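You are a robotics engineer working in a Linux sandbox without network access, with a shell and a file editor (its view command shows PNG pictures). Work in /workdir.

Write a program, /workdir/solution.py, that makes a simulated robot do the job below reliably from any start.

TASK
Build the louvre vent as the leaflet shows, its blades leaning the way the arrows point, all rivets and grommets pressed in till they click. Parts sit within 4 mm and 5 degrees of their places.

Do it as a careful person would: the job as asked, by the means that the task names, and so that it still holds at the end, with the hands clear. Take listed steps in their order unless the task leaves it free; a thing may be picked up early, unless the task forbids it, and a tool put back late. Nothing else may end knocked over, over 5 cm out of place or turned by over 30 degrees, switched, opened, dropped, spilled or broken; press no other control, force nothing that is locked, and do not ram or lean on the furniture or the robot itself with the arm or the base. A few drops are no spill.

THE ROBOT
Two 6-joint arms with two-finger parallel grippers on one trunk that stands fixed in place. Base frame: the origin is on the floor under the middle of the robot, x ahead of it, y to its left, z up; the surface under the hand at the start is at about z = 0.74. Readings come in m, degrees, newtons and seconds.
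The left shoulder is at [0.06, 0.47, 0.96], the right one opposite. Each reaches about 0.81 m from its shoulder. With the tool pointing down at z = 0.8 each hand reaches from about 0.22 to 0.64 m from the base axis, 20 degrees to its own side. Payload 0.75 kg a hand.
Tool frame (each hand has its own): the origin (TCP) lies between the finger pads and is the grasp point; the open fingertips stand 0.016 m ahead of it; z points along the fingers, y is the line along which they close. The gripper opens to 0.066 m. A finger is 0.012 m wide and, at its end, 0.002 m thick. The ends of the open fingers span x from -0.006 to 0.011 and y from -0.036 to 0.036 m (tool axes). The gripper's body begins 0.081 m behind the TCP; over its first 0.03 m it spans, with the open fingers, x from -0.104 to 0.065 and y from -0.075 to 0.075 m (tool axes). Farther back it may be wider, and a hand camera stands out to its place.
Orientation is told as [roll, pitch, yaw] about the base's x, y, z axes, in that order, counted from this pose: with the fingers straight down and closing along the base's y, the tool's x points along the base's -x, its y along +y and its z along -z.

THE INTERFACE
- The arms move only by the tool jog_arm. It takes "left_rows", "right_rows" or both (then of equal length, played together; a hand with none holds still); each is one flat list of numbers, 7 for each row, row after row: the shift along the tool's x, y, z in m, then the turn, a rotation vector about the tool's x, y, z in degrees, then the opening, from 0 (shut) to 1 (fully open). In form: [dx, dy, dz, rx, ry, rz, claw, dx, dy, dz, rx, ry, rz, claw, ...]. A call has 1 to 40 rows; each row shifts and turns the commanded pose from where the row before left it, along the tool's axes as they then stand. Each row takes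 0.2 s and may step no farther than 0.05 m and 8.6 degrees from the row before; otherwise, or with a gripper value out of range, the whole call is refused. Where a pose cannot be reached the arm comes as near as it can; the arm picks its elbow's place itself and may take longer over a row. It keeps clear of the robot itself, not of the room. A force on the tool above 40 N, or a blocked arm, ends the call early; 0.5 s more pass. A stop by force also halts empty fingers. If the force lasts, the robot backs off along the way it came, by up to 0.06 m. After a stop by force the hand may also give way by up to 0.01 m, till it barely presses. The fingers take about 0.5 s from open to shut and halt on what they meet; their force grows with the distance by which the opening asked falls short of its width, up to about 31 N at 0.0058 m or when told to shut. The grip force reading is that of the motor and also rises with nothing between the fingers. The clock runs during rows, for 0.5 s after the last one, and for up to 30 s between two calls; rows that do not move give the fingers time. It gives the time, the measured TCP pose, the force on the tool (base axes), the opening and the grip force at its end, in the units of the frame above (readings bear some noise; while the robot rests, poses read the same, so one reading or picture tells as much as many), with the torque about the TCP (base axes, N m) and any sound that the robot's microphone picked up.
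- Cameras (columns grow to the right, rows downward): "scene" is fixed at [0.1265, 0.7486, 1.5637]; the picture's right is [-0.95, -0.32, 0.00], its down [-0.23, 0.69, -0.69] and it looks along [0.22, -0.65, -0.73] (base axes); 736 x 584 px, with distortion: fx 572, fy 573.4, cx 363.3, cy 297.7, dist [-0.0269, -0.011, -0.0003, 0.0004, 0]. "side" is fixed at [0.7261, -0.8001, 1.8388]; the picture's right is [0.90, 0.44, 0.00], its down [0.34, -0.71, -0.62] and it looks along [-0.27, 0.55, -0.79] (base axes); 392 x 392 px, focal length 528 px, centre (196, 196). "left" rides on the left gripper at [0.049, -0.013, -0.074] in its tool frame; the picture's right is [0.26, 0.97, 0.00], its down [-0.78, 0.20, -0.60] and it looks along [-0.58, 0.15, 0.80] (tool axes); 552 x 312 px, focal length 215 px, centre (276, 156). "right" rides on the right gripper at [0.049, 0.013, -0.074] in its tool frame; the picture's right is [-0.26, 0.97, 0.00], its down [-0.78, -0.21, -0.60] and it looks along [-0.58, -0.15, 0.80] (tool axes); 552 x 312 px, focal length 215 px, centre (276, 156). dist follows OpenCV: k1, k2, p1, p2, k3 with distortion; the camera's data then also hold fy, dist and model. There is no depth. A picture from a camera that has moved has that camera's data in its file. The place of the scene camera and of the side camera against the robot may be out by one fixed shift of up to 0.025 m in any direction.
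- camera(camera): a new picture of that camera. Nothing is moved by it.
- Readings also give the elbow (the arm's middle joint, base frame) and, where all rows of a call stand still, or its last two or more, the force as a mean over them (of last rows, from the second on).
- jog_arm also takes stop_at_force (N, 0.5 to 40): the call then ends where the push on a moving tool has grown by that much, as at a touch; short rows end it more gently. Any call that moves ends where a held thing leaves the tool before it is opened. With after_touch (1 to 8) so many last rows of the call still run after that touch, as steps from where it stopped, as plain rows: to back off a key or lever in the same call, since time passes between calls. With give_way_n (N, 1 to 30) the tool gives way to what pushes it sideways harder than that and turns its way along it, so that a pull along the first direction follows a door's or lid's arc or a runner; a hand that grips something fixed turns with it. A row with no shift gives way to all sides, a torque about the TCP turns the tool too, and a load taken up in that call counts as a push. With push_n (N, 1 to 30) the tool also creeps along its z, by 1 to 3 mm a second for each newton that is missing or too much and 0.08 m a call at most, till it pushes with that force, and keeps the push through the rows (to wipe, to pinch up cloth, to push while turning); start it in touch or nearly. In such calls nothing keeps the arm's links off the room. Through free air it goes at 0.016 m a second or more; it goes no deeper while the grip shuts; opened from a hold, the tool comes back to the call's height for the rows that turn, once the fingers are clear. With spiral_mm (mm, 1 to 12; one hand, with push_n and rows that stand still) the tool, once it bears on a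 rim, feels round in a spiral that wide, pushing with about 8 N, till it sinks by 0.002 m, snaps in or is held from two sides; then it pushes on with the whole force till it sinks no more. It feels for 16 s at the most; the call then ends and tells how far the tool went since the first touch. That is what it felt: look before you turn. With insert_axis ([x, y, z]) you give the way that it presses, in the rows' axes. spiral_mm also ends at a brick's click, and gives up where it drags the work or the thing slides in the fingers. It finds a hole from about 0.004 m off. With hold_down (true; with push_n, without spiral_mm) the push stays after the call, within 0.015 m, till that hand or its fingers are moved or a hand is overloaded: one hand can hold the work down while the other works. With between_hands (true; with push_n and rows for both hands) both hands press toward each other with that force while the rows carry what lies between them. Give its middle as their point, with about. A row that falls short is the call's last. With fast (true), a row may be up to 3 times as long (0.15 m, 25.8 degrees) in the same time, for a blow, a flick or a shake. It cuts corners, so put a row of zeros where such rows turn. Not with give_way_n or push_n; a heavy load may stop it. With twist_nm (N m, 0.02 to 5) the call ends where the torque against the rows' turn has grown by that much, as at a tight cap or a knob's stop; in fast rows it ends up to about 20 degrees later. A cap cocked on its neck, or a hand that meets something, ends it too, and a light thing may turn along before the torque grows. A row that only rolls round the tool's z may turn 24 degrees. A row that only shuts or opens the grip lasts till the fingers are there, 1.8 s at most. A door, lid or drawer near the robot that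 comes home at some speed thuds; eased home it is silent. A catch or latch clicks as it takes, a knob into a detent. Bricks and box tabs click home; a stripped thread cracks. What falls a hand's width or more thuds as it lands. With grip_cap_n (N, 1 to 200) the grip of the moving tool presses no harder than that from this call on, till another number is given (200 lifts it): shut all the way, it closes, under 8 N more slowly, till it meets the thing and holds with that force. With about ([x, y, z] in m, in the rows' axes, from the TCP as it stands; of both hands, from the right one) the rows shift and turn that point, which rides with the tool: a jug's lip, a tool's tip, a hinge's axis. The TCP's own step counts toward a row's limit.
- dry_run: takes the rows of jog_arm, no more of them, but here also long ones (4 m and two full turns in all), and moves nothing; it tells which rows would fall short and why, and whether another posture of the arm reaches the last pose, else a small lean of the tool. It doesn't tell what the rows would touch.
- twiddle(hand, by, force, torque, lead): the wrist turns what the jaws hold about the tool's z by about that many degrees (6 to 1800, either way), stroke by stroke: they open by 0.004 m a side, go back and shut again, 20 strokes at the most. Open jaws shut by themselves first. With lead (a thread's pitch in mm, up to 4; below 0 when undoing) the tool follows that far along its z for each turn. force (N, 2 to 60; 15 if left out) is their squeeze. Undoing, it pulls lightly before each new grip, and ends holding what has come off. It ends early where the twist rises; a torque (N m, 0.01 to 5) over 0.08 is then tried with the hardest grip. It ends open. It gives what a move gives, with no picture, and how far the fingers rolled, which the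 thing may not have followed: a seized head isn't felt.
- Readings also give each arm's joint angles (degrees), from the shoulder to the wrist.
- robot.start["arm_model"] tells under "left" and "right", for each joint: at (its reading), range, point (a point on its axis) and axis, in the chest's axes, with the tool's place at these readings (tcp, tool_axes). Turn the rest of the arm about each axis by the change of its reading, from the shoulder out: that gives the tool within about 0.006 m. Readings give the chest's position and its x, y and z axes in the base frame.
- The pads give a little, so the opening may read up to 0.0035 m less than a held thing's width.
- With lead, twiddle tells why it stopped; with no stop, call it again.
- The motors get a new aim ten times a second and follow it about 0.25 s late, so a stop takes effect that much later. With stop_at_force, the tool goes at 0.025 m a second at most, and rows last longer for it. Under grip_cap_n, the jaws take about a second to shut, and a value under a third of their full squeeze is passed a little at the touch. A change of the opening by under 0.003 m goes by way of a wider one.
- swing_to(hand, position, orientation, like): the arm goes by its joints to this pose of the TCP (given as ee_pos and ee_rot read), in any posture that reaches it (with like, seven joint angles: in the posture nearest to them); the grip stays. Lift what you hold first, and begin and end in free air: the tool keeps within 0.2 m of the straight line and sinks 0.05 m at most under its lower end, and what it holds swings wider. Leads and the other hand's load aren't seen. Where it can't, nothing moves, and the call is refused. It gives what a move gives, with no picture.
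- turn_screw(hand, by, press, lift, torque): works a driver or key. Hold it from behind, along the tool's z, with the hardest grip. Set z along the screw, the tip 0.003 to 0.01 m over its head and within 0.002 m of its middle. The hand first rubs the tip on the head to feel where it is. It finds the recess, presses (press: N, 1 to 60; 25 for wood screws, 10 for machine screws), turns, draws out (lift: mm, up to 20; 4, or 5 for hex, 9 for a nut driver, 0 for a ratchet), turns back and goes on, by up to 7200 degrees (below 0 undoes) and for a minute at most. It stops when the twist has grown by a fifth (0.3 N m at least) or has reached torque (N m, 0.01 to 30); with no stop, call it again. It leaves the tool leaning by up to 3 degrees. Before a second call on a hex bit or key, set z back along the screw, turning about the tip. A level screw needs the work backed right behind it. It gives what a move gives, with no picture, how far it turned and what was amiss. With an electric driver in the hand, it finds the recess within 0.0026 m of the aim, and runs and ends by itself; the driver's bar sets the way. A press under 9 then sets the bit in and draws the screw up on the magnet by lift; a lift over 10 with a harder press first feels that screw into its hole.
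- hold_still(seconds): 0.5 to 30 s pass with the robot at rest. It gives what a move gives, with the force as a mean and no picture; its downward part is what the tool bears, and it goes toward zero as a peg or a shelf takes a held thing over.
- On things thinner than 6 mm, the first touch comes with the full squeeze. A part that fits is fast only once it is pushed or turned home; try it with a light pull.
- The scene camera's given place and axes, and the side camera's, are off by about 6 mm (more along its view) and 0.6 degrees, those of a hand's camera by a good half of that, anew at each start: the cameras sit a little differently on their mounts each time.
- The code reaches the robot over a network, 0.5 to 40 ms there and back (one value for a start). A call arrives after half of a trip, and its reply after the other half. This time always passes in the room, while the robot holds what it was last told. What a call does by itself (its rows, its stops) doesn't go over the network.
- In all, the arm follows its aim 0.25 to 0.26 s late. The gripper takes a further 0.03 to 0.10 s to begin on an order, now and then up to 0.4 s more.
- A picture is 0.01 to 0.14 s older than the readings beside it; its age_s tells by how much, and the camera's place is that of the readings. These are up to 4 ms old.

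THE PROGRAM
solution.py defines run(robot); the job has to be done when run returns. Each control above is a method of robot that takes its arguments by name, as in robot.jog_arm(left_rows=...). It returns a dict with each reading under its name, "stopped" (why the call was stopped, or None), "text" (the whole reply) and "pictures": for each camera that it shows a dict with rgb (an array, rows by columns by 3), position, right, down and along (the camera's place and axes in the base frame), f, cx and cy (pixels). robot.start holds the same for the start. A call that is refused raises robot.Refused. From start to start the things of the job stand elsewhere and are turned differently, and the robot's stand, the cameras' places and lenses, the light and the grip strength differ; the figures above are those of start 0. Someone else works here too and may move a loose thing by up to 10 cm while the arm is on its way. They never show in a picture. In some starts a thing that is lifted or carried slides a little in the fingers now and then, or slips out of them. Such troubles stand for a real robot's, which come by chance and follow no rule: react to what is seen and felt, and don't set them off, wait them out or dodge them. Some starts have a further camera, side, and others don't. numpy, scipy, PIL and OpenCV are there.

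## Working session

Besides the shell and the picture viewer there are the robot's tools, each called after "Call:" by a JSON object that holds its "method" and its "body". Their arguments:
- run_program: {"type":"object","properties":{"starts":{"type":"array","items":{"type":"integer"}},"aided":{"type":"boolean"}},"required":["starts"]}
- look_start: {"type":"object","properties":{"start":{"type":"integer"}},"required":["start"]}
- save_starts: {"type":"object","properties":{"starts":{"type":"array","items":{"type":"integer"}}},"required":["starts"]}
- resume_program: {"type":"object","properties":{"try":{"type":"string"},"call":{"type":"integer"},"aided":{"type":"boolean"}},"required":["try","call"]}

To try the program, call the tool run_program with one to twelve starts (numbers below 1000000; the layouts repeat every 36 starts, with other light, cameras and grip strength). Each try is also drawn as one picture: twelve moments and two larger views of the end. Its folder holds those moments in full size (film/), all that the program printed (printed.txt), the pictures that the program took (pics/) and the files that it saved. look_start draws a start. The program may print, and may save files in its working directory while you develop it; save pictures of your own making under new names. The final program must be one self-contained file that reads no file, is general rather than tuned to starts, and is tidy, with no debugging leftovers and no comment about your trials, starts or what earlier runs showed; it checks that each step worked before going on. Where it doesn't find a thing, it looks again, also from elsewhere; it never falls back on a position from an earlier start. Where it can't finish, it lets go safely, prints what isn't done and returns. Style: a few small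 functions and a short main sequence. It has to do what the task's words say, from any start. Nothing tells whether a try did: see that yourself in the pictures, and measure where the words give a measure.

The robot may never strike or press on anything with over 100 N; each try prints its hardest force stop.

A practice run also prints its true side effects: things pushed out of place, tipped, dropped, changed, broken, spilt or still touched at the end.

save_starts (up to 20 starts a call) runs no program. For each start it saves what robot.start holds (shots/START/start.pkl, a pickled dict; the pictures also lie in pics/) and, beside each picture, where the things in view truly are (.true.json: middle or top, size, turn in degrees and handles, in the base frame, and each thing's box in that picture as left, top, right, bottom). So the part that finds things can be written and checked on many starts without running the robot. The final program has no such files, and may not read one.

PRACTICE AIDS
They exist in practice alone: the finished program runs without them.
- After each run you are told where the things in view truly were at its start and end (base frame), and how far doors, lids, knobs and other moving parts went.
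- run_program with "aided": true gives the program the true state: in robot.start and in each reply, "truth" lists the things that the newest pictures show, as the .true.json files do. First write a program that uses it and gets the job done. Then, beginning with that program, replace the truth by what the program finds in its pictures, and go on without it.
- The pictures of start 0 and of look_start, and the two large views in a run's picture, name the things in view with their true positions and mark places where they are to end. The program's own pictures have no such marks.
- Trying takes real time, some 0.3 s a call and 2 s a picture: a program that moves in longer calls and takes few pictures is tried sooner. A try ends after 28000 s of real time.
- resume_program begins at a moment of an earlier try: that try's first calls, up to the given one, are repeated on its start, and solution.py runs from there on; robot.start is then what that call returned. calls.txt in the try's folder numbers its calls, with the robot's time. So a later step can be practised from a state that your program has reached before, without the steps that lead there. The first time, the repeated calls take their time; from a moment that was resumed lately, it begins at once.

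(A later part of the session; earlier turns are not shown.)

```bash
cd /workdir && sed -n 560,1060p solution.py
```

```text
        picture = arm.cell.robot.camera(camera=arm.hand)["pictures"][arm.hand]
        axes = Rotation.from_matrix(np.array([picture[key] for key in ("right", "down", "along")]).T).as_matrix()
        arm.note(pose(picture["position"], axes) @ inv(MOUNTS[arm.hand]))
        self.arm, self.cell, self.image = arm, arm.cell, edge_image(picture["rgb"])
        self.blocked, self.located = finger_mask(arm.mount.value, arm.opening), False

    def place_of(self, thing):
        return inv(self.arm.eye()) @ thing.pose()

    def outline(self, thing, T):
        """The pieces of a thing's edges that should show if it has the pose T in the room."""
        others = [(other.shape, other.pose()) for other in self.cell.things if other.carrier and other is not thing]
        others, to_camera = others + [(HAND_SHAPE, self.arm.other().pose())], inv(self.arm.eye())
        return in_sight(thing.shape, to_camera @ T, [(shape, to_camera @ place) for shape, place in others])

    def odds(self, thing, T):
        """Log odds of the picture's edges if a thing has the pose T in the room."""
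        probes = Probes(self.image, self.blocked, self.outline(thing, T), inv(self.arm.eye()) @ T, 4)
        return probes.weight @ probes.evidence[:, 6:11].max(1) if probes.count else 0

    def fit(self, outline, function, slack=(), size_doubt=0.0):
        """Matches an outline that is expected at the camera-frame pose function(), and learns from it. Gives the quality, or 0.

        If the match is not clear, it is tried again with the slack, and that fit is taken if it is much better."""
        belief, best, lesson, bar = self.cell.belief, 0, None, SEEN
        prior, slopes = belief.linearise(function)
        ray = np.r_[inv(prior)[:3, 3] * size_doubt, 0, 0, 0]
        for doubt in [belief.doubt] + [belief.widened(slack)] * bool(slack):
            before = slopes @ doubt @ slopes.T + doubt_of(0.2, 0.1) + np.outer(ray, ray)
            T, after, quality = match(self.image, self.blocked, outline, prior, before)
            if quality > bar:
                best, lesson, belief.doubt = quality, (before, gap(prior, T), after), doubt
            if quality > CLEAR:
                break
            bar = max(0.6, quality + 0.11)
        if lesson:
            belief.update(slopes, *lesson)
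        return best

    def sees(self, thing, *slack):
        return self.fit(self.outline(thing, thing.pose()), lambda: self.place_of(thing), slack, thing.shape.size_doubt)

    def scene(self):
        """The outline of all the landmarks and the pins that sit in them, in the board's frame."""
        things = self.cell.landmarks + [pin for pin in self.cell.grommets + self.cell.rivets if pin.seated]
        return np.concatenate([carry(inv(self.cell.board.pose()) @ thing.pose(), self.outline(thing, thing.pose())) for thing in things])

    def locate(self):
        """Learns where the camera is from the whole scene at once."""
        self.located = self.fit(self.scene(), lambda: self.place_of(self.cell.board), [(self.arm.flex, doubt_of(5, 1))]) > 0
        return self.located

    def best_of(self, thing, poses, doubt):
        """The quality and the fitted pose of the best of some poses in the room."""
        fits = [match(self.image, self.blocked, self.outline(thing, T), inv(self.arm.eye()) @ T, doubt) for T in poses]
        return max(((quality, self.arm.eye() @ T) for T, _, quality in fits), key=lambda fit: fit[0], default=(0, None))

    def likeliest(self, shape, poses, count):
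        """A few unlike ones out of very many poses in the room."""
        order, chosen = np.argsort(-sweep(self.image, self.blocked, shape, inv(self.arm.eye()) @ poses)), []
        while len(order) and len(chosen) < count:
            chosen.append(poses[order[0]])
            order = order[np.abs(poses[order] - chosen[-1])[:, :3].reshape(-1, 12) @ np.tile([0.05, 0.05, 0.05, 1], 3) > 0.02]
        return chosen

    def blobs(self, height, tint, least):
        """Points at a height (mm) over the board where something small has more of this tint than what is round it, bluest first."""
        xs, ys = np.meshgrid(np.arange(0.16, 0.8, 0.002), np.arange(-0.6, 0.66, 0.002))
        points = np.dstack([xs, ys, np.full_like(xs, self.cell.board.pose()[2, 3] + height * MM)])
        pixels = project(carry(inv(self.arm.eye()), points)).astype(np.float32)
        flat = cv2.GaussianBlur(cv2.remap(self.image, pixels, None, cv2.INTER_LINEAR, borderMode=cv2.BORDER_REPLICATE), (0, 0), 1.7)
        tone, unseen = flat @ np.float32(tint), cv2.remap(self.blocked.view(np.uint8), pixels, None, cv2.INTER_NEAREST, borderValue=1)
        around = np.sort([np.roll(tone, (round(10 * np.sin(a)), round(10 * np.cos(a))), (0, 1)) for a in np.arange(10) * np.pi / 5], 0)
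        score = np.pad(np.where(unseen | (tone < least), 0, tone - around[-3])[10:-10, 10:-10], 10)
        peaks = (score > 0.52) & (score == cv2.dilate(score, np.ones((13, 13))))
        return points[peaks][np.argsort(flat[peaks][:, 1])]


def flat_places(middle, reach, yaws, step=0.006):
    """A grid of poses round the pose middle, shifted and turned in the level plane."""
    shifts = [shift(x, y) for x in np.arange(-reach[0], reach[0] + 1e-6, step) for y in np.arange(-reach[1], reach[1] + 1e-6, step)]
    turned = [pose(middle[:3, 3], turn(Z * yaw * DEG) @ middle[:3, :3]) for yaw in yaws]
    return (np.array(shifts)[:, None] @ np.array(turned)).reshape(-1, 4, 4)


# ---------------------------------------------------------------- moving an arm

class Trouble(Exception):
    """A step did not go as it should."""


def raised(T, mm):
    return shift(z=mm * MM) @ T


class Arm:
    def __init__(self, cell, hand):
        self.cell, self.hand, self.side = cell, hand, 1 if hand == "left" else -1
        self.claw, self.parked, self.adrift = 1.0, False, True
        self.q = self.held = self.undo = self.view = None
        self.bias = np.zeros(6)
        self.offsets = Guess(cell.belief, np.zeros(6), np.diag((np.array([1.2, 0.6, 0.8, 3, 1.5, 1.8]) * DEG) ** 2))
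        self.flex = Guess(cell.belief, np.zeros(6), doubt_of(0.8, 0.2))
        self.mount = Guess(cell.belief, MOUNTS[hand], doubt_of(3, 0.35))
        self.read(cell.robot.start)
        self.aim = chain(hand, self.q)[0]

    def other(self):
        return self.cell.arms[self.hand == "left"]

    def read(self, reply):
        axes = Rotation.from_euler("xyz", reply[self.hand + "_ee_rot"], degrees=True).as_matrix() @ DOWN
        self.note(pose(reply[self.hand + "_ee_pos"], axes))
        self.opening, self.force = reply[self.hand + "_opening"], np.array(reply[self.hand + "_wrist_force"])

    def note(self, T):
        """Takes a reading of the tool's pose. What was learnt of the arm's flex fades as its posture changes."""
        q = joints_for(self.hand, T)
        keep = 1 if self.q is None else np.exp(-np.abs(q - self.q) @ [2, 2, 1.5, 1, 1, 0.7])
        self.q, self.flex.value = q, self.flex.value * keep
        self.flex.fade(keep, (1 - keep ** 2) * doubt_of(0.7, 0.2) + (1 - keep) ** 3 * doubt_of(2.5, 0.5))

    def pose(self, q=None):
        """Where the tool truly is when the joints read q."""
        return chain(self.hand, (self.q if q is None else q) + self.offsets.value)[0] @ nudge(self.flex.value)

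    def eye(self):
        return self.pose() @ self.mount.value

    def joints(self, T):
        return joints_for(self.hand, T @ inv(nudge(self.flex.value))) - self.offsets.value

    def bent(self, T, elbow):
        """The joints for a pose, drawn in till the elbow reads so many degrees. A nearly straight elbow may flip over."""
        q = self.joints(T)
        return q + max(0, elbow * DEG - q[2]) * np.array([0, -0.5, 1, 0, -0.5, 0])

    def margin(self, T):
        """Degrees that the joints have to spare at this pose."""
        q = self.joints(T)
        return np.minimum(q - LOWEST, HIGHEST - q).min() / DEG

    def room(self, T, opening=None, ignore=()):
        """The gap in mm between the hand, with what it holds, and everything else."""
        points = hand_points(self.opening if opening is None else opening)
        if self.held and self.held not in ignore:
            points = np.r_[points, carry(self.held.place.value, self.held.shape.surface())]
        return self.cell.clearance(carry(T, points), ignore) / MM

    def command(self, q):
        return chain(self.hand, np.clip(q - sag(self.hand, q), LOWEST - 4 * DEG, HIGHEST + 3.7 * DEG))[0]

    def swing(self, q):
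        """Goes to these joint readings through free air, and so makes the commanded pose known."""
        T = self.command(q)
        self.cell.call("swing_to", hand=self.hand, position=T[:3, 3].tolist(), like=np.insert(q / DEG, 2, 0).tolist(),
                       orientation=Rotation.from_matrix(T[:3, :3] @ DOWN).as_euler("xyz", degrees=True).tolist())
        self.aim, self.adrift = T, False

    def send(self, aims):
        """Plays commanded poses, one a row. An arm that is adrift already does what it can of them."""
        rows = []
        for T in aims:
            step = gap(self.aim, T)
            for left in range(int(max(np.linalg.norm(step[:3]) / 0.047, np.linalg.norm(step[3:]) / DEG / 8.4)) + 1, 0, -1):
                step = gap(self.aim, T) / left
                rows.append([*step[:3], *step[3:] / DEG, self.claw])
                self.aim = self.aim @ nudge(step)
        for first in range(0, len(rows), 40):
            reply = self.cell.call("jog_arm", **{self.hand + "_rows": np.ravel(rows[first:first + 40]).tolist()})
            if reply["stopped"] or "short by" in reply["text"]:
                tolerable, self.aim, self.adrift = self.adrift and not reply["stopped"], chain(self.hand, self.q)[0], True
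                if tolerable:
                    return
                raise Trouble(f"the {self.hand} arm " + ("lost its hold" if "left the tool" in reply["text"] else "was stopped"))

    def follow(self, path, push=None):
        """Runs through joint readings, leading each joint by its friction and by what the push (N) needs.

        Without a push the way is free, so the arm learns its bias from where it ends, and then rests."""
        T, jacobian = chain(self.hand, self.q)
        effort = 0 if push is None else jacobian[:3].T @ (push @ T[:3, :3]) / STIFFNESS
        ways = np.clip((np.diff([self.q, *path], axis=0) + effort) / (0.05 * DEG), -1, 1)
        aims = [self.command(q + effort + self.bias + way * (FRICTION + FRICTION_PER_SAG * np.abs(sag(self.hand, q)))) for q, way in zip(path, ways)]
        self.send(aims + [aims[-1]] + (push is None) * [aims[-1], self.command(path[-1] + self.bias)])
        if push is None:
            miss = np.clip(path[-1] - self.q, -0.4 * DEG, 0.4 * DEG) * [0.25, 0.25, 0.2, 0.1, 0.2, 0.1]
            self.bias = np.clip(self.bias + miss, -0.7 * DEG, 0.7 * DEG)

    def line(self, start, end, speed):
        way = gap(start, end)
        count = int(max(np.linalg.norm(way[:3]), np.linalg.norm(way[3:]) / 4) / (0.2 * speed)) + 1
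        return [np.clip(self.bent(start @ nudge(way * share), 20), LOWEST - 3 * DEG, HIGHEST + 2 * DEG) for share in np.arange(1, count + 1) / count]

    def glide(self, T, speed=0.06, push=None):
        self.follow(self.line(self.pose(), T, speed), push)

    def relax(self):
        self.send([self.command(self.q + self.bias)])

    def error(self, T):
        """How far the fingertips are from a pose, in mm; the height counts less."""
        way = carry(T, FINGERTIP) - carry(self.pose(), FINGERTIP)
        return max(np.linalg.norm(way * [1, 1, 0.6]), 0.07 * np.linalg.norm(gap(self.pose(), T)[3:])) / MM

    def settle(self, T, within, tries=6):
        """Corrects the pose in free air till it is within so many mm."""
        for attempt in range(tries):
            if self.error(T) < within * (1 + attempt / 8):
                break
            self.glide(T)
            if self.force[2] > 20:
                self.glide(raised(self.pose(), 10))
                raise Trouble(f"the {self.hand} hand met something")

    def move(self, T):
        """Goes up, across and down to a pose, as low as is safe."""
        start = self.pose()
        for height in max(start[2, 3], T[2, 3]) + np.arange(0, 0.2, 0.02):
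            ends = [self.pose(self.bent(shift(z=height - end[2, 3]) @ end, 34)) for end in (start, T)]
            first, last = [np.clip(self.joints(end), LOWEST, HIGHEST) for end in ends]
            count = int(np.abs((last - first) / DEG / [3, 3, 5, 7, 7, 7.5]).max() * 1.2) + 1
            across = [first + (last - first) * share for share in np.interp(np.arange(1, count + 1) / count, (0, 0.15, 0.85, 1), (0, 0.08, 0.92, 1))]
            if all(self.room(self.pose(q)) > 15 for q in across):
                break
        if self.adrift:
            self.glide(ends[0])
            self.swing(first)
        self.bias = self.bias * [0, 0.7, 0.3, 0, 0, 0]
        self.follow(self.line(self.pose(), ends[0], 0.1) + across + self.line(ends[1], T, 0.1))

    def park(self):
        if not self.parked:
            self.move(hand_pose((0.34, self.side * 0.42, 0.98), -self.side * 10, 10))
        self.parked = True

    def travel(self, T):
        self.other().park()
        self.parked = False
        self.move(T)

    def grip(self, width):
        self.claw = float(np.clip(width * MM / FULL_OPENING, 0, 1))
        self.send([self.aim] * 3)

    def look(self, thing=None):
        """Takes a picture and finds the camera's place by the fixed things. Tells how well a thing is seen."""
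        self.view = View(self)
        self.view.locate()
        for landmark in self.cell.landmarks[2:]:
            landmark is thing or self.view.sees(landmark)
        if thing is self.cell.board and self.view.located:
            return self.view.located
        return thing and self.view.sees(thing, (self.flex, doubt_of(3, 0.5)), (thing.place, doubt_of(1.5, 0.5)))


# ---------------------------------------------------------------- the parts and the work place

Grasp = namedtuple("Grasp", "pose width cost")


def grasp_at(point, lean=0, yaw=0, beyond=0):
    """The tool's pose in a part's frame: its fingertips lie so far beyond the point, leaning about their closing line."""
    return hand_pose(np.array(point) * MM, yaw) @ spin(Y, -lean) @ pose(Z * beyond * MM - FINGERTIP)


def edge_grasps(width, spots, lowest, leans, yaw=0):
    """Grasps at spots (x, y, cost) that keep the fingertips' lower corner at the height lowest."""
    return [Grasp(grasp_at((x, y, lowest + 5 * abs(np.sin(lean * DEG))), lean, yaw), width, cost + abs(lean - 8) / 10)
            for x, y, cost in spots for lean in leans]


def pin_grasps(pin):
    """Grasps of a pin's head from above, from the side and from below, at a pinch also askew, and of the whole pin by its ends."""
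    for lean, sign in itertools.product((0, 10, 20, 30, 40, 50, 60, 70, 120, 130, 135, 140), (1, -1)):
        up = 2.6 + 5 * np.sin(lean * DEG) + 2.5 * abs(np.cos(lean * DEG))
        T = grasp_at((0, 0, up if lean < 90 else pin.height - up), sign * lean, beyond=2.5)
        for skew in (0, -22, 22) if 40 < lean < 130 else (0,):
            cost = abs(min(lean, 70) - 12) / 10 + (sign < 0) + 2 * abs(skew)
            yield Grasp(T @ pose(FINGERTIP) @ spin(Z, skew) @ pose(-FINGERTIP), 2 * pin.radius + abs(skew) / 15, cost)
    for sign in (1, -1):
        yield Grasp(at(0, 0, (pin.height - pin.stem) / 2) @ spin(X, sign * 90) @ grasp_at((0, 0, -4.5)), pin.height + pin.stem, 6)


class Kind:
    """What all parts of one sort share: shape, grasps, how many turns about z leave them alike and, for pins, their tint."""

    def __init__(self, name, shape, grasps, turns, tint=None):
        self.name, self.shape, self.grasps, self.tint = name, shape, sorted(grasps, key=lambda grasp: grasp.cost), tint
        self.is_pin = tint is not None
        self.turns = [spin(Z, 360 * k / turns) for k in range(turns)]


GROMMET_SHAPE = Pin(8.85, 10, (0.75, 1.8), 4, 6, (0, 47, 90, 180), bore=3.4)
RIVET_SHAPE = Pin(7.3, 10, (0.8, 2.2), 2.8, 12, (0, 66, 90, 112, 180))
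BORDERS = [(x, y, -x / 12) for x in (-15, -39) for y in (86, -86)]
GROMMET = Kind("grommet", GROMMET_SHAPE, pin_grasps(GROMMET_SHAPE), 24, ((-0.8, -0.6, 0), -3.75))
RIVET = Kind("rivet", RIVET_SHAPE, pin_grasps(RIVET_SHAPE), 24, ((0, -1, 0), 0.3))
SCREEN = Kind("screen", screen_shape(), edge_grasps(12, ((0, 0, 0), (-8, 0, 1)), 5.5, (0, 10, 15, 20)), 2)
COMB = Kind("comb", comb_shape(), edge_grasps(11, ((0, -2, 0), (0, -26, 2)), 30, (0, 10, 20, 30, 40), 90), 1)
BLADE = Kind("blade", blade_shape(), edge_grasps(3, ((0, 0, 0), (0, -15, 0.3), (0, -30, 1)), 30, (0, 10, 20, 30), 90)
             + edge_grasps(3, ((0, 0, 8),), 40, (0, 20), 90), 2)
FRAME = Kind("frame", frame_shape(), edge_grasps(24, BORDERS, 5, (0, 10, 20, 30, 40)) + edge_grasps(24, BORDERS, 5, (0, -15, -30), 180), 1)


class Part(Thing):
    """A part of the kit. While it is lost, it is thought to be out of the way under the table."""

    def __init__(self, cell, kind, place, doubt):
        super().__init__(cell, kind.name, kind.shape, cell.board, place, doubt)
        self.kind, self.tried, self.seated = kind, Counter(), not self.lost()

    def lost(self):
        return self.pose()[2, 3] < 0.6

    def hand_over(self, carrier, place, doubt):
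        self.place.reset(place, doubt)
        self.carrier, self.seated = carrier, False

    def lose(self, cell):
        self.hand_over(cell.table, inv(cell.table.pose()) @ pose((*self.pose()[:2, 3], 0.5)), doubt_of(1, 1))


def straight(*distances, way=Z):
    return [pose(way * mm * MM) for mm in distances]


class Seat:
    """A place for a part, with the steps that lead there: shifts and tilts in the carrier's axes. The fingers let go at the last one.

    A part snaps into it, is watched by the other hand on its way in, or need only be laid there roughly."""

    def __init__(self, carrier, place, steps, manner="plain", cost=0):
        self.carrier, self.place, self.steps, self.manner, self.cost = carrier, place, steps, manner, cost

    def pose(self, step=np.eye(4)):
        return self.carrier.pose() @ pose(self.place[:3, 3]) @ step @ pose(axes=self.place[:3, :3])

    def way(self):
        """The direction that leads out of the seat."""
        return unit((self.pose(self.steps[-2]) - self.pose(self.steps[-1]))[:3, 3])


class Cell:
    def __init__(self, robot):
        self.robot, self.belief, self.things, self.snaps = robot, Belief(), [], 0
        self.arms = Arm(self, "left"), Arm(self, "right")
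        Thing(self, "robot", robot_shape(), None, np.eye(4), np.zeros((6, 6)))
        self.table = Thing(self, "table", table_shape(), None, shift(0.57, -0.02, 0.752), doubt_of([100, 100, 4], [0.1, 0.1, 5]))
        self.board = Thing(self, "board", board_shape(), self.table, np.eye(4), doubt_of([1, 1, 0.01], [0.01, 0.01, 0.2]))
        self.housing = Thing(self, "housing", housing_shape(), self.board, np.eye(4), doubt_of([0.6, 0.6, 0.1], [0.02, 0.02, 0.3]))
        self.landmarks = [self.housing, self.board]
        self.grommets = [Part(self, GROMMET, at(-205, 189.9 + 55 * k, PLATE), doubt_of([0.8, 0.8, 0.5], 0.5)) for k in range(4)]
        self.screen = Part(self, SCREEN, at(42, -285.5, 0), doubt_of([3, 3, 0.2], [0.1, 0.1, 1]))
        self.combs = [Part(self, COMB, at(x, -0.5, 0), doubt_of([0.6, 2, 0.2], [0.1, 0.7, 0.3])) for x in (-155, -210)]
        self.blades = [Part(self, BLADE, at(-65 - 31 * k, -285.5, 0), doubt_of([0.6, 2, 0.2], [0.1, 1.5, 0.3])) for k in range(6)]
        self.frame = Part(self, FRAME, at(20, 300, -200), doubt_of(1, 1))
        self.rivets = [Part(self, RIVET, at(-180, 280, -200), doubt_of(1, 1)) for _ in range(4)]

    def clearance(self, points, ignore=()):
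        things = [thing for thing in self.things if thing not in ignore and thing.carrier not in self.arms]
        return min(thing.shape.distance(carry(inv(thing.pose()), points)) for thing in things)

    def jolt(self):
        """Allows for the little that fitting a part may have shifted the loose landmarks."""
        for thing in self.landmarks:
            thing.loosen([0.3, 0.3, 0.02], [0.01, 0.01, 0.1])

    def call(self, control, **arguments):
        """Makes a move, takes its readings and counts the pins that were heard to snap in and did not pop out."""
        try:
            reply = getattr(self.robot, control)(**arguments)
        except self.robot.Refused as refusal:
            raise Trouble(f"a move was refused ({refusal})") from refusal
        for arm in self.arms:
            arm.read(reply)
        heard = reply["text"].partition("heard:")[2].partition("\n")[0]
        self.snaps += heard.count("snap") + heard.count("click") - heard.count("pop")
        return reply


# ---------------------------------------------------------------- finding things

def viewpoints(arm, point, distance, slants, headings):
    """Poses of the hand from which its camera sees a point between the open fingers, at these slants and facing these ways."""
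    camera = MOUNTS[arm.hand][:3, 3]
    spot = camera + distance * unit(FINGERTIP + 0.02 * Z - camera)
    return [hand_pose(point, toward, slant - 22, toward) @ pose(-spot * far) for far in (1, 1.3, 1.7, 2.2) for slant in slants for toward in headings]


def look_at(cell, point, distance, slant=7, aside=0):
    """Takes a picture of a point with the nearer hand's camera, slanting by at least so many degrees and turned aside if it can."""
    arm = min(cell.arms, key=lambda arm: np.linalg.norm(point - SHOULDERS[arm.hand]) - 0.03 * arm.side)
    outward = heading(point - SHOULDERS[arm.hand])
    poses = [T for headings in ([outward + aside] if aside else [0, outward], [outward])
             for T in viewpoints(arm, point, distance, range(slant, 60, 7), headings)]
    arm.claw = 1.0
    arm.travel(max(poses, key=lambda T: min(arm.margin(T), arm.room(T, FULL_OPENING) - 15, 5)))
    arm.look()
    return arm.view


def watch(arm, point):
    """Brings a hand's camera to look in from its own side while the other hand works at a point."""
    def ease(T):
        apart = HAND_SHAPE.distance(carry(inv(arm.other().pose()) @ T, hand_points(FULL_OPENING))) / MM
        return min(arm.margin(T), arm.room(T, FULL_OPENING) - 25, apart - 50, 5)

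    arm.claw, arm.parked = 1.0, False
    arm.move(max(viewpoints(arm, point, 0.28, (43, 50, 36, 57), -arm.side * np.array([95, 85, 105, 70, 55, 40])), key=ease))


def calibrate(arm):
    """Takes up a known pose and learns the camera's place on the hand from the fingers."""
    arm.swing(joints_for(arm.hand, hand_pose((0.36, arm.side * 0.17, 1.04), 0, 15)))
    view = View(arm)
    view.blocked[:] = False
    view.fit(finger_outline(arm.opening), lambda: inv(arm.mount.value))


def find_housing(cell, anchor):
    """Finds the housing, and with it the place of what it rides on: the table with the board, or the board alone."""
    places = flat_places(cell.board.pose(), (0.15, 0.2), range(-12, 13, 4))
    for (x, y), arm in itertools.product(((0.42, 0.1), (0.5, 0.15), (0.38, 0)), cell.arms):
        arm.travel(hand_pose((x, arm.side * y, 1.02), -arm.side * 20, 22, -arm.side * 40))
        view = View(arm)
        quality, T = view.best_of(cell.housing, view.likeliest(cell.housing.shape, places, 6), doubt_of([10, 10, 8], 3))
        if quality > FOUND:
            level = pose((*T[:2, 3], cell.board.pose()[2, 3]), turn(Z * heading(T[:3, 0]) * DEG))
            anchor.place.value = anchor.place.value @ inv(anchor.pose()) @ level @ inv(cell.housing.pose()) @ anchor.pose()
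            anchor.loosen([25, 25, 0.1], [0.01, 0.01, 4])
            cell.belief.measure(lambda: view.place_of(cell.housing), inv(arm.eye()) @ T, doubt_of(2, 0.5))
            if view.locate():
                return
    raise Trouble("the housing was not found")


def orient(cell, thing, mark):
    """Tells which way round a thing lies that looks alike after half a turn, but for a mark at this place (mm) on it."""
    odds = 0
    for side, distance in ((1, 0.2), (-1, 0.2), (1, 0.15), (-1, 0.15)):
        view = look_at(cell, carry(thing.pose(), np.array(mark) * [side, side, 1] * MM), distance, 25)
        if view.sees(thing):
            odds += view.odds(thing, thing.pose()) - view.odds(thing, thing.pose() @ spin(Z, 180))
        if abs(odds) > 8:
            break
    if odds < 0:
        thing.place.reset(thing.place.value @ spin(Z, 180), doubt_of([1, 1, 0.5], [0.2, 0.2, 0.4]))


def rest_poses(cell, pin, eye, point):
    """How a pin may stick in a hole or rest on something, if its head is seen along the ray from the eye through the point."""
    shape, half = pin.shape, pin.shape.height / 2
    stances = [(level, 0, half) for level in (FOOT, PLATE, FRAME_TOP)]
    for level, tilt in itertools.product((TABLE, 0, FOOT, 12, PLATE, FRAME_TOP), shape.tilts):
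        sine, cosine = np.sin(tilt * DEG), np.cos(tilt * DEG)
        stances.append((level, tilt, max(shape.radius * sine + half * abs(cosine), (shape.stem + half) * cosine)))
    for level, tilt, height in stances:
        head = eye + (point - eye) * (cell.board.pose()[2, 3] + (level + height) * MM - eye[2]) / (point - eye)[2]
        under, over = head + np.c_[5 * np.array(SIGNS), np.full(4, -1.2 - height)] * MM, head[None] + Z * (1.2 - height) * MM
        if abs(head[2] - point[2]) < 0.03 and cell.clearance(under) < 0 < cell.clearance(over, [cell.table]):
            for yaw in range(0, 360, 20 if tilt % 180 else 360):
                yield pose(head) @ spin(Z, yaw) @ spin(Y, tilt) @ at(0, 0, -half)


def level_doubt(T, mm, degrees):
    """The doubt of a part at the pose T, told along and about the room's axes."""
    return moved_doubt(pose(axes=T[:3, :3].T), doubt_of(mm, degrees))


def strays(view, pin):
    """Blobs of a pin's tint, low down or on top of the housing, that have ground under them and are no part of a known thing."""
    cell, eye = view.cell, view.arm.eye()[:3, 3]
    known = [carry(other.pose(), Z * 5 * MM) - eye for other in cell.things if other.shape is pin.shape and not other.lost()]
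    for height, ground in ((8, TABLE), (FRAME_TOP + 8, RIM)):
        for point in view.blobs(height, *pin.kind.tint):
            ray = unit(eye - point)
            borne = cell.clearance(point[None] + Z * (ground - height) * MM) < 3 * MM
            in_the_open = cell.clearance(point + ray * np.arange(12, 120, 2)[:, None] * MM) > 0
            if borne and in_the_open and all(np.linalg.norm(np.cross(ray, other)) > 11 * MM for other in known):
                yield point


def identify(cell, pin, point):
    """Has a close look at a blob from two sides, and takes it for the pin if it has its shape."""
    def refit(odds, quality, start, leeway):
        found, T = view.best_of(pin, [start], level_doubt(start, [1.5, 1.5, 0.5], [0.5, 0.5, 7]))
        return odds + view.odds(pin, T) - (np.linalg.norm((T - start)[:3, 3]) / leeway) ** 2 / 2, quality + found / 2, T

    view = look_at(cell, point, 0.14, 30, 30)
    near = [blob for blob in strays(view, pin) if np.linalg.norm(blob - point) < 0.03]
    if not near:
        return False
    point = min(near, key=lambda blob: np.linalg.norm(blob - point))
    fits = sorted([refit(0, 0, T, 5 * MM) for T in rest_poses(cell, pin, view.arm.eye()[:3, 3], point)], key=lambda fit: -fit[0])
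    fits = [fit for fit in fits[:8] if 2 * fit[1] > SEEN]
    if not fits:
        return False
    view = look_at(cell, fits[0][2][:3, 3], 0.14, 30, -30)
    _, quality, T = max([refit(*fit, 1.6 * MM) for fit in fits], key=lambda fit: fit[0])
    if quality > FOUND:
```

```bash
cd /workdir && sed -n 1060,1380p solution.py
```

```text
    if quality > FOUND:
        ground = cell.board if cell.board.shape.distance(carry(inv(cell.board.pose()), [T[:3, 3] * [1, 1, 0] + Z * 0.747])) < 4 * MM else cell.table
        pin.hand_over(ground, inv(ground.pose()) @ T, level_doubt(T, [2, 2, 0.8], [0.5, 0.5, 5]))
        view.sees(pin)
    return quality > FOUND


def spot(view, part, point):
    """Looks in one picture for a part that rests on its foot, turned any way, near a point."""
    board = view.cell.board
    places = flat_places(pose((*point[:2], board.pose()[2, 3])), (0.12, 0.12), range(0, 180, 4))
    for twin in [other for other in view.cell.things if other.shape is part.shape and not other.lost()]:
        places = places[np.abs(carry(inv(twin.pose()), places[:, :3, 3])[:, 0]) > 0.012]
    poses, doubt = view.likeliest(part.shape, places, 3), doubt_of([5, 5, 3], [2, 2, 3])
    quality, T = view.best_of(part, [T @ spin(Z, yaw) for T in poses for yaw in (0, 90, 180, 270)], doubt)
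    if quality > FOUND:
        part.hand_over(board, inv(board.pose()) @ T, doubt)
        view.sees(part)


def seek(cell, *parts):
    """Finds what it can of some lost parts of one kind, looking first where they were last and then all over the work place."""
    first = np.r_[parts[0].pose()[:2, 3], cell.board.pose()[2, 3]]
    points, dismissed = carry(cell.board.pose(), [(x, y, 0) for x in (-0.21, -0.08, 0.08) for y in (-0.28, 0.05, 0.36)]), []
    for point in [first, *sorted(points, key=lambda point: np.linalg.norm(point - first))]:
        missing = [part for part in parts if part.lost()]
        if not missing:
            return
        view = look_at(cell, point, 0.36)
        if not missing[0].kind.is_pin:
            spot(view, missing[0], point)
            continue
        blobs = [blob for blob in strays(view, missing[0]) if all(np.linalg.norm(blob - other) > 0.015 for other in dismissed)]
        for blob in blobs[:6]:
            if missing and identify(cell, missing[0], blob):
                missing.pop(0)
            else:
                dismissed.append(blob)


def find(cell, part):
    """Makes sure that a part's place is known. If no rack holds it, or after a mishap with it, it is looked at anew."""
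    loose = part.kind in (SCREEN, FRAME)
    if (loose or part.tried) and not part.lost():
        part.place.fade(1, level_doubt(part.pose(), [9, 9, 1] if loose else [3, 3, 1], [1, 1, 3]))
        if part.kind.is_pin or look_at(cell, part.pose()[:3, 3], 0.26 if loose else 0.2).sees(part) < FOUND:
            part.lose(cell)
    if part.lost():
        seek(cell, part)
        if part.lost():
            raise Trouble(f"the {part.name} was not found")
        if part.kind is FRAME:
            orient(cell, part, (81, 0, 20))


# ---------------------------------------------------------------- choosing a grasp

GAPE, TIGHT, NEVER = 10, 200, 1000
Move = namedtuple("Move", "cost arm grasp seat turn")


def strain(arm, T):
    """What it costs the joints to take a pose and to come to it from above."""
    if T[2, 2] > -0.3:
        return NEVER
    margin = min(arm.margin(T), arm.margin(raised(T, 30)))
    awkward = abs(arm.joints(T)[5]) / 2 + 5 * abs(T[2, 1]) + 60 * max(0, T[2, 2] + 0.6)
    return NEVER if margin < -1.8 else max(0, 12 - margin) ** 2 / 12 + 20 * max(0, -margin) + awkward


def easiest(arm, poses, opening, ignore):
    """The cost and the number of the best of some poses for the hand."""
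    costs, best = [strain(arm, T) for T in poses], (NEVER, 0)
    for k in np.argsort(costs):
        if costs[k] >= best[0]:
            break
        room = arm.room(raised(poses[k], 3), opening * MM, ignore)
        if room >= 1 or room > -3 and arm.room(raised(poses[k], 18), opening * MM, ignore) >= 1:
            best = min(best, (costs[k] + 2 * max(0, 4 - room) + TIGHT * (room < 1), k))
    return best


def plan(cell, part, start, seats):
    """The cheapest way to take a part from the pose start to one of the seats with one grasp. Grasps that failed cost more."""
    turns, best = part.kind.turns, Move(NEVER, None, None, None, None)
    for grasp, arm in itertools.product(part.kind.grasps, cell.arms):
        if grasp.cost >= best.cost:
            break
        taking, first = easiest(arm, [start @ T @ grasp.pose for T in turns], grasp.width + GAPE, [part])
        taking += 8 * part.tried[arm, grasp.cost]
        for seat in seats if grasp.cost + taking < best.cost else ():
            goal = seat.pose(seat.steps[-1])
            placing, last = easiest(arm, [goal @ T @ grasp.pose for T in turns], grasp.width + 4, [part])
            cost = grasp.cost + taking + placing + seat.cost
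            if cost < best.cost:
                best = Move(cost, arm, grasp._replace(pose=turns[first] @ grasp.pose), seat, turns[last] @ inv(turns[first]))
    return best


def holes(cell):
    """The rivets' holes in the kit's plate."""
    return [Seat(cell.board, at(-150, 189.9 + 55 * k, PLATE), straight(15, 7, 3, 0)) for k in range(4)]


def free(cell, part, seats):
    return [seat for seat in seats if cell.clearance(raised(seat.pose(), 16)[None, :3, 3], [part]) > 14 * MM]


def rests(cell, part):
    """Free places where a part can be set down to be taken anew."""
    def rest(place, cost=0):
        return Seat(cell.board, place, straight(5, 0.5), "rough", cost)

    if not part.kind.is_pin:
        places = {SCREEN: [at(-186, 0, 46.5)], FRAME: [at(10, 275, 0) @ spin(Z, yaw) for yaw in (0, 90, -90)]}
        return [rest(place) for place in places.get(part.kind, ())]
    shape, upright = part.shape, part.pose()[2, 2]
    spots = [at(x, y, 0) for x, y in ((-180, 125), (-180, -130), (-70, 180), (10, 290), (20, -285))]
    spots = [spot @ spin(Z, heading((cell.board.pose() @ spot)[:3, 3] - SHOULDERS["left" if spot[1, 3] > 0 else "right"])) for spot in spots]
    lying = [rest(spot @ at(0, 0, shape.radius) @ spin(Z, yaw) @ spin(Y, 90), 8) for spot in spots for yaw in (180, 0, 90, -90)]
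    standing = [rest(spot @ at(0, 0, shape.stem), 2 if part.kind is GROMMET else 8) for spot in spots[:2]]
    return free(cell, part, lying * int(upright < 0.5) + (standing + holes(cell) * (part.kind is RIVET)) * int(upright > -0.5))


def next_move(cell, part, seats, unknown=100):
    """Plans the move to a seat or, where that is much easier, to a resting place. What follows that costs unknown at the most."""
    best = plan(cell, part, part.pose(), seats)
    for rest in rests(cell, part) if best.cost > 12 else ():
        first = plan(cell, part, part.pose(), [rest])
        if first.cost + 5 < best.cost:
            cost = first.cost + min(plan(cell, part, rest.pose(), seats).cost, unknown) + 5
            best = first._replace(cost=cost) if cost < best.cost else best
    return best


# ---------------------------------------------------------------- picking up and putting down

def take_hold(arm, thing, grasp):
    """Shuts the fingers on a thing, steering by the hand's camera. Tells whether they hold it."""
    def over(mm):
        return pose(way * mm * MM) @ thing.pose() @ grasp.pose

    def room_along(way):
        return min(8, *[arm.room(pose(way * mm * MM) @ T, arm.claw * FULL_OPENING, [thing]) for mm in (22, 33, 44, 55)])

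    T, arm.claw = thing.pose() @ grasp.pose, (grasp.width + GAPE) * MM / FULL_OPENING
    way = max((unit(Z - T[:3, 2]), Z), key=room_along)
    arm.travel(over(55))
    for height, within in ((55, 6), (22, 2.5)):
        arm.settle(over(height), within)
        if not arm.look(thing):
            return False
        arm.settle(over(height), within / 1.5)
    arm.glide(over(0), 0.03)
    arm.settle(over(0), 1.0, 4)
    arm.grip(0)
    return grips(arm, grasp)


def grips(arm, grasp):
    return abs(arm.opening / MM - grasp.width + 1) < min(2.5, grasp.width / 2.1)


def pick(arm, part, grasp):
    if not take_hold(arm, part, grasp):
        raise Trouble(f"the {part.name} is not where it was")
    arm.held, arm.undo = part, Move(0, arm, grasp, Seat(part.carrier, part.place.value, straight(18, 8, 0.5), "rough"), np.eye(4))
    place = inv(arm.pose()) @ part.pose()
    part.hand_over(arm, place, moved_doubt(inv(place) @ pose(FINGERTIP), doubt_of([1, 0.6, 1], [1.2, 2, 1])))
    arm.glide(raised(arm.pose(), 20), 0.04)


def observe(move):
    """Looks at the seat and at the held part, which may have slid between the fingers. Tells whether both were seen."""
    arm, part, carrier = move.arm, move.arm.held, move.seat.carrier
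    if not grips(arm, move.grasp):
        raise Trouble(f"the {part.name} slipped out of the hand")
    plumb = pose(FINGERTIP) @ spin(Y, heading(arm.pose()[2, [2, 0]]))
    slide = moved_doubt(inv(part.place.value) @ plumb, doubt_of([0.2, 0.05, 0.6], [0.1, 1.2, 0.1]))
    part.place.fade(1, slide)
    eyes = [arm] if arm.other().parked else [arm.other(), arm]
    seat_seen = any([eye.look(carrier) or eye.view.located for eye in eyes])
    edge_on = part.kind is BLADE and len(eyes) > 1
    return any([eye.view.sees(part, (part.place, 50 * slide)) for eye in eyes[:2 - edge_on]]) and (seat_seen or move.seat.manner == "rough")


def tool_for(move, step):
    """The hand's pose that holds the part at a step on its way into the seat."""
    return move.seat.pose(step) @ move.turn @ inv(move.arm.held.place.value)


def lag(part, T, way):
    """By how many mm a part's worst corner lies short of the pose T, or beside it. A blade has play along its length."""
    points = part.shape.surface()
    misses = (carry(inv(T) @ part.pose(), points) - points) / MM * [1, 0.55 if part.kind is BLADE else 1, 1] @ T[:3, :3].T
    return max((misses @ way).max(), 0.75 * np.linalg.norm(np.cross(misses, way), axis=1).max())


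def advance(move, step):
    """Moves the held part on by a step, with a light push if need be. Tells whether it got there without catching."""
    arm, seat, T = move.arm, move.seat, tool_for(move, step)
    for force in (0, 3):
        arm.glide(T, 0.02, push=-seat.way() * force)
        if seat.manner == "watched" or force:
            observe(move)
        if lag(arm.held, seat.pose(step) @ move.turn, seat.way()) < 2.8 or arm.cell.snaps > 0:
            return True
    return False


def press(move, T, forces):
    """Pushes toward the seat at a pose, harder and harder, till a pin has snapped in, and then eases off."""
    arm, way = move.arm, move.seat.way()
    for force in forces:
        if arm.cell.snaps <= 0:
            arm.glide(T, 0.03, push=-way * force)
    arm.glide(arm.pose(), push=-way)


def snap_in(move):
    """Presses the held pin home. Tells whether it has snapped in, or at least stands deep in its hole."""
    pin, seat = move.arm.held, move.seat
    press(move, tool_for(move, np.eye(4)), (5, 10, 16))
    return move.arm.cell.snaps > 0 or observe(move) and lag(pin, seat.pose() @ move.turn, seat.way()) < 3.5


def cramped(move):
    """Tells whether the part has slid so far between the fingers that the hand no longer fits at the seat."""
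    arm, part = move.arm, move.arm.held
    slid = gap(move.grasp.pose, inv(part.place.value)) / np.repeat([4 * MM, 5 * DEG], 3)
    return np.abs(slid).max() > 1 and easiest(arm, [tool_for(move, move.seat.steps[-1])], move.grasp.width + 4, [part])[0] >= TIGHT


def enter(move):
    """Lines the held part up and moves it in. Where it catches, it is lifted and tried again a little aside."""
    arm, seat, first = move.arm, move.seat, move.seat.steps[0]
    arm.travel(raised(tool_for(move, first), 18))
    arm.cell.snaps = 0
    if seat.manner == "watched":
        watch(arm.other(), seat.pose(first)[:3, 3])
    observe(move)
    for attempt in range(4 if seat.manner == "rough" else 14):
        aside = at(*0.6 * np.sqrt(attempt) * np.array([np.cos(2.4 * attempt), np.sin(2.4 * attempt)]), 0)
        if cramped(move):
            raise Trouble(f"the {arm.held.name} has slid between the fingers")
        arm.settle(raised(tool_for(move, first), 1), 2)
        if not observe(move):
            raise Trouble(f"the {arm.held.name} is not seen over its place")
        arm.settle(tool_for(move, aside @ first), 0.8)
        passed = [first, *itertools.takewhile(lambda step: advance(move, aside @ step), seat.steps[1:])]
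        if len(passed) == len(seat.steps) and (seat.manner != "snaps" or snap_in(move)):
            return
        for step in reversed(passed):
            arm.glide(tool_for(move, aside @ step), 0.04, push=np.zeros(3))
    raise Trouble(f"the {arm.held.name} does not go in")


def release(move):
    """Opens the fingers a little, draws them back and opens them wider."""
    arm, part = move.arm, move.arm.held
    expect(move, part)
    arm.held = None
    arm.grip(move.grasp.width + 5)
    arm.glide(pose(move.seat.way() * 30 * MM) @ arm.pose())
    arm.claw = (move.grasp.width + 25) * MM / FULL_OPENING
    arm.glide(raised(arm.pose(), 12))


def expect(move, part):
    """Takes a part to have dropped into its seat."""
    fall = np.linalg.norm(move.seat.steps[-1][:3, 3]) / MM
    part.hand_over(move.seat.carrier, move.seat.place @ move.turn, doubt_of([1, 1, 1 + fall / 5], [1, 1, 0.7]))
    move.arm.cell.jolt()


def thumb(move, part, T, forces):
    """Presses a part home with the shut fingertips. The hand would hold it there at the pose T."""
    def back(mm):
        return pose(move.seat.way() * mm * MM) @ T

    arm = move.arm
    expect(move, part)
    top = next(mm for mm in range(3, 60) if part.shape.distance(carry(inv(part.pose()) @ back(mm), hand_points(0))) > 0)
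    arm.grip(0)
    arm.travel(back(top + 25))
    arm.settle(back(top + 5 + np.linalg.norm(move.seat.steps[-1][:3, 3]) / MM), 1.2)
    press(move, back(top - 1), forces)
    arm.claw = 0.2
    arm.glide(back(top + 35))


def sits(move, part, within=4):
    """Tells whether a part is seen within so many mm of its seat, from where a hand is or else from above."""
    def seated(view):
        return view.sees(part) and lag(part, move.seat.pose() @ move.turn, move.seat.way()) < within

    eye = move.arm if move.arm.other().parked else move.arm.other()
    eye.look(part.carrier)
    return seated(eye.view) or seated(look_at(eye.cell, part.pose()[:3, 3], 0.2))


def put(move):
    part, cell, manner = move.arm.held, move.arm.cell, move.seat.manner
    enter(move)
    home = tool_for(move, np.eye(4))
    release(move)
    if manner == "snaps" and cell.snaps <= 0:
        thumb(move, part, home, (5, 12, 20))
        if cell.snaps <= 0:
            raise Trouble(f"the {part.name} does not click")
    if not sits(move, part) and manner in ("plain", "watched"):
        thumb(move, part, home, (3,))
        if not sits(move, part, 8 if part.kind is BLADE else 4):
            raise Trouble(f"the {part.name} does not sit in its place")
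    part.seated = manner != "rough"


def bring(cell, part, seats):
    """Brings a part to one of the seats, by way of resting places if need be."""
    find(cell, part)
    for leg in range(5):
```

```bash
cd /workdir && sed -n 1380,1640p solution.py
```

```text
    for leg in range(5):
        move = next_move(cell, part, seats, 100 + 60 * leg)
        if move.cost >= NEVER:
            break
        part.tried[move.arm, move.grasp.cost] += 1
        pick(move.arm, part, move.grasp)
        put(move)
        part.tried.clear()
        if move.seat in seats:
            return
    raise Trouble(f"the {part.name} could not be brought to its place")


# ---------------------------------------------------------------- when something goes amiss

ATTEMPTS = 7


def lower_blindly(move):
    """Lowers the held part as if it had not turned between the fingers. If it hangs askew, the ground levels it."""
    arm, part = move.arm, move.arm.held
    slid = carry(inv(part.place.value), FINGERTIP) - carry(move.grasp.pose, FINGERTIP)
    part.place.value = inv(pose(slid) @ move.grasp.pose)
    arm.glide(raised(arm.pose(), 50))
    arm.travel(raised(tool_for(move, np.eye(4)), 60))
    for height in (45, 20):
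        arm.look()
        arm.settle(raised(tool_for(move, np.eye(4)), height), 1.2)
    arm.glide(tool_for(move, move.seat.steps[-1]), 0.02, push=np.zeros(3))


def put_back(arm):
    """Sets the held part down where it was taken from."""
    try:
        arm.glide(raised(arm.pose(), 30))
        enter(arm.undo)
    except Trouble:
        lower_blindly(arm.undo)
    release(arm.undo)


def clear_hands(cell):
    for arm in cell.arms:
        if arm.held and grips(arm, arm.undo.grasp):
            put_back(arm)
        elif arm.held:
            arm.held.lose(cell)
            arm.held = None
        if arm.pose()[2, 3] < 0.9:
            arm.grip(arm.opening / MM + 5)
            arm.glide(raised(arm.pose(), 30))


def recover(cell):
    """Empties and lifts the hands, and makes sure of the board's place."""
    clear_hands(cell)
    cell.board.loosen([6, 3, 0.1], [0.02, 0.02, 1.5])
    view = look_at(cell, cell.housing.pose()[:3, 3], 0.3)
    if view.sees(cell.housing) < FOUND and view.sees(cell.frame) < FOUND:
        find_housing(cell, cell.board)


def insist(cell, step, *arguments):
    """Does a step, and begins it anew when it goes amiss."""
    for attempt in range(ATTEMPTS):
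        try:
            if attempt:
                recover(cell)
            return step(cell, *arguments)
        except Trouble as trouble:
            print(f"{trouble}; that was attempt {attempt + 1}")
            last = trouble
    raise last


# ---------------------------------------------------------------- sliding the board

SWERVE = 0.85
RAILS = [Grasp(grasp_at((x, side * 54.7, 6), lean), 14, cost) for x, lean, cost in ((-185, 0, 0), (-223, 20, 3)) for side in (-1, 1)]


def pull(arm, hold, way):
    """Moves the board, gripped at the place hold, along a level way, learning the force that it takes."""
    board, start, push, count = arm.cell.board, arm.pose(), 14 * unit(way), int(np.linalg.norm(way) / 0.008) + 1
    place = board.pose()
    board.loosen([2.5, 2.5, 0.1], [0.02, 0.02, 1.2], hold)
    for share in np.r_[np.arange(1, count + 1) / count, 1]:
        goal = pose(way * share) @ start
        arm.glide(goal, 0.04, push)
        push = np.clip(push + 800 * (goal - arm.pose())[:3, 3], [-26, -5, -4], [26, 5, 4])
        moved = (arm.pose() - start)[:3, 3] * [1, 1, 0]
        swerve = hold @ spin(Z, -np.sign(hold[1, 3]) * SWERVE * moved[0] / DEG) @ inv(hold)
        board.place.value = inv(board.carrier.pose()) @ pose(moved) @ place @ swerve
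    arm.relax()


def catch_up(arm, leg):
    """Looks how far the board has come along a leg, as the fingers may have slid on the rail."""
    board, view = arm.cell.board, View(arm)
    scene, places = view.scene(), [inv(arm.eye()) @ pose(-leg * share) @ board.pose() for share in np.linspace(0, 1, 7)]
    T, _, quality = max((match(view.image, view.blocked, scene, T, doubt_of(3, 0.7)) for T in places), key=lambda fit: fit[2])
    slid = (arm.eye() @ T - board.pose())[0, 3]
    if quality > FOUND and abs(slid) > 5 * MM:
        board.place.value = inv(board.carrier.pose()) @ shift(slid) @ board.pose()
    view.locate()


def next_leg(cell, goal):
    """The arm, the rail and the way for the next stretch. Each rail turns the board a little, so they are used by turns."""
    way, askew, legs = (goal - cell.board.pose())[:3, 3], gap(cell.board.pose(), goal)[5], []
    riding = [thing for thing in cell.things if thing is cell.board or thing.carrier not in (None, cell.table)]
    for arm, rail in itertools.product(cell.arms, RAILS):
        mends = -np.sign(rail.pose[1, 3] * way[0]) * askew / SWERVE
        length = np.clip((abs(way[0]) + mends) / 2 + 0.004, min(0.02, abs(way[0])), min(0.07, abs(way[0])))
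        leg, T = np.array([np.sign(way[0]) * length, np.clip(way[1], -0.05 * length, 0.05 * length), 0]), cell.board.pose() @ rail.pose
        cost = rail.cost + sum(easiest(arm, [end], rail.width + GAPE, ignore)[0] for end, ignore in ((T, []), (pose(leg) @ T, riding)))
        legs.append((cost - 300 * mends, arm, rail, leg))
    cost, *leg = min(legs, key=lambda leg: leg[0])
    if cost > NEVER / 2:
        raise Trouble("no hand can slide the board")
    return leg


def slide_board(cell, goal, within):
    """Slides the board, with all that is on it, by the rails of its comb rack, to within so many mm of the pose goal()."""
    board = cell.board
    for _ in range(10):
        if abs(goal()[0, 3] - board.pose()[0, 3]) < within * MM:
            return
        arm, rail, leg = next_leg(cell, goal())
        if not take_hold(arm, board, rail):
            raise Trouble("the board was not gripped")
        pull(arm, pose(rail.pose[:3, 3]), leg)
        arm.grip(rail.width + GAPE)
        arm.glide(raised(arm.pose(), 50))
        arm.claw = 1.0
        arm.move(raised(board.pose() @ grasp_at((-120, rail.pose[1, 3] / MM, 0), 20), 170))
        catch_up(arm, leg)
    raise Trouble("the board does not slide")


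# ---------------------------------------------------------------- the job

WORKING_DISTANCE = 0.463
CORNERS = ((1, -1), (-1, -1), (1, 1), (-1, 1))


def survey(cell):
    for arm in cell.arms:
        calibrate(arm)
    find_housing(cell, cell.table)
    orient(cell, cell.housing, (0, 118, FOOT))
    for arm in cell.arms:
        arm.travel(raised(cell.board.pose() @ hand_pose((-0.15, arm.side * 0.12, 0), -arm.side * 10, 15), 150))
        arm.look()
    insist(cell, find, cell.frame)


def gather_rivets(cell, effort):
    """Stands the loose rivets that take less than this effort in the plate's holes, where they ride safely with the board."""
    insist(cell, seek, *cell.rivets)
    for rivet in cell.rivets:
        seats = free(cell, rivet, holes(cell))
        stowed = any(np.linalg.norm((seat.pose() - rivet.pose())[:3, 3]) < 3 * MM for seat in seats)
        if not stowed and not rivet.lost() and next_move(cell, rivet, seats).cost < effort:
            insist(cell, bring, rivet, seats)


def bring_kit_near(cell):
    """The housing's far side is out of reach, so the board is drawn towards the robot. A rivet behind it needs room for the hand."""
    def draw_to(distance):
        insist(cell, slide_board, lambda: shift(min(distance - cell.table.pose()[0, 3], 0)) @ cell.table.pose(), 9)

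    gather_rivets(cell, 60)
    behind = any(rivet.carrier is cell.table and rivet.place.value[0, 3] > 0.1 and not rivet.lost() for rivet in cell.rivets)
    draw_to(WORKING_DISTANCE - 0.02 * behind)
    gather_rivets(cell, NEVER)
    draw_to(WORKING_DISTANCE)


def tilted(*steps):
    """Steps from shifts along x, y and z in mm and tilts about x and y in degrees."""
    return [at(x, y, z) @ spin(X, roll) @ spin(Y, pitch) for x, y, z, roll, pitch in steps]


def fit_grommets(cell):
    for grommet, (x, y) in zip(cell.grommets, CORNERS):
        insist(cell, bring, grommet, [Seat(cell.housing, at(x * 55, y * 122, FOOT), straight(9, 1), "snaps")])


def fit_screen(cell):
    """The screen goes in by a corner. Its near edge is laid against a wall and then against the ribs, and the far edge follows."""
    steps = tilted((3, 2.5, 71, 3, -8), (3, 2.5, 62.5, 3, -8), (3, -2, 62.5, 3, -8), (3, -2, 56, 0, -8), (3, 0, 48, 0, -8),
                   (-2.5, 0, 48, 0, -8), (-2.5, 0, 36, 0, -8), (-2, 0, 24, 0, -8), (0, 0, 10, 0, 0), (0, 0, 1, 0, 0))
    insist(cell, bring, cell.screen, [Seat(cell.housing, at(0, 0, FOOT), steps, "watched")])


def fit_combs(cell):
    """A comb goes in clear of its wall, is laid against it and slides down behind the ribs."""
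    for comb, side in zip(cell.combs, (-1, 1)):
        steps = [at(0, -side * inward, out) for out, inward in ((51.5, 2.5), (43, 2.5), (42, -0.5), (34, -0.5), (27, 0), (21.5, 0))]
        insist(cell, bring, comb, [Seat(cell.housing, at(0, side * 86, FOOT + 4.5) @ spin(Z, -90), steps, "watched")])
        cell.landmarks.append(comb)


def fit_blades(cell):
    """A blade's right end is led into its slot and laid against the wall. The left end follows, and then both slide down."""
    def ends_at(right, left, y):
        (x, z), (aside, up) = np.add(right, left) / 2, np.subtract(left, right) / 172 / DEG
        return at(x, y, z) @ spin(X, up) @ spin(Z, -aside)

    slant, high, over, mouth, inside = spin(Y, -SLOT_LEAN), (-19.4, 42), (-19.4, 33.5), (-19.2, 25), (-15.4, 20.5)
    steps = [ends_at(*step) for step in ((over, high, 3), (mouth, over, 3), (inside, over, 3), (inside, over, -1.5), (inside, mouth, -1.5))]
    steps += straight(25, 19, 13, way=slant[:3, 2])
    for blade, slot in zip(cell.blades, (2, 1, 0, 5, 4, 3)):
        right, left = [comb.place.value[:3, 3] for comb in cell.combs]
        between = pose((left + right) * [0.5, 0, 0.5]) @ spin(Z, heading(left - right) - 90)
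        insist(cell, bring, blade, [Seat(cell.housing, between @ at(-49 + 23.95 * slot, 0, 19.2) @ slant, steps, "watched")])


def fit_frame(cell):
    """The frame's skirt is hooked over one corner of the housing and drawn against both walls there, and then the frame is levelled."""
    steps = tilted((-2.5, -2.5, 23, 2.5, -3), (-2.5, -2.5, 13.8, 2.5, -3), (-2.5, 2, 13.8, 2.5, -3), (-2.5, 2, 8.5, 0, -3),
                   (2, 0.7, 8.5, 0, -3), (1.8, 0.3, 5, 0, 0), (0, 0, 4.5, 0, 0), (0, 0, 3, 0, 0))
    insist(cell, bring, cell.frame, [Seat(cell.housing, at(0, 0, FRAME_TOP - 12), steps, "watched")])
    cell.landmarks[2:] = [cell.frame]


def fit_rivets(cell):
    for rivet, (x, y) in zip(sorted(cell.rivets, key=lambda rivet: (rivet.lost(), rivet.pose()[1, 3])), CORNERS):
        insist(cell, bring, rivet, [Seat(cell.frame, at(x * 93.7, y * 61.7, 12), straight(15, 7.5, 4.5), "snaps")])


def clear_away(cell):
    """Lets go of everything, returns the board to its place and draws the hands back."""
    clear_hands(cell)
    insist(cell, slide_board, cell.table.pose, 8)
    for arm in cell.arms:
        arm.park()


STEPS = [survey, bring_kit_near, fit_grommets, fit_screen, fit_combs, fit_blades, fit_frame, fit_rivets]


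def run(robot):
    cell = Cell(robot)
    for steps in (STEPS, [clear_away]):
        for done, step in enumerate(steps):
            try:
                step(cell)
            except Trouble as trouble:
                print(f"Not done, because {trouble}:", ", ".join(left.__name__.replace("_", " ") for left in steps[done:]))
                break
```

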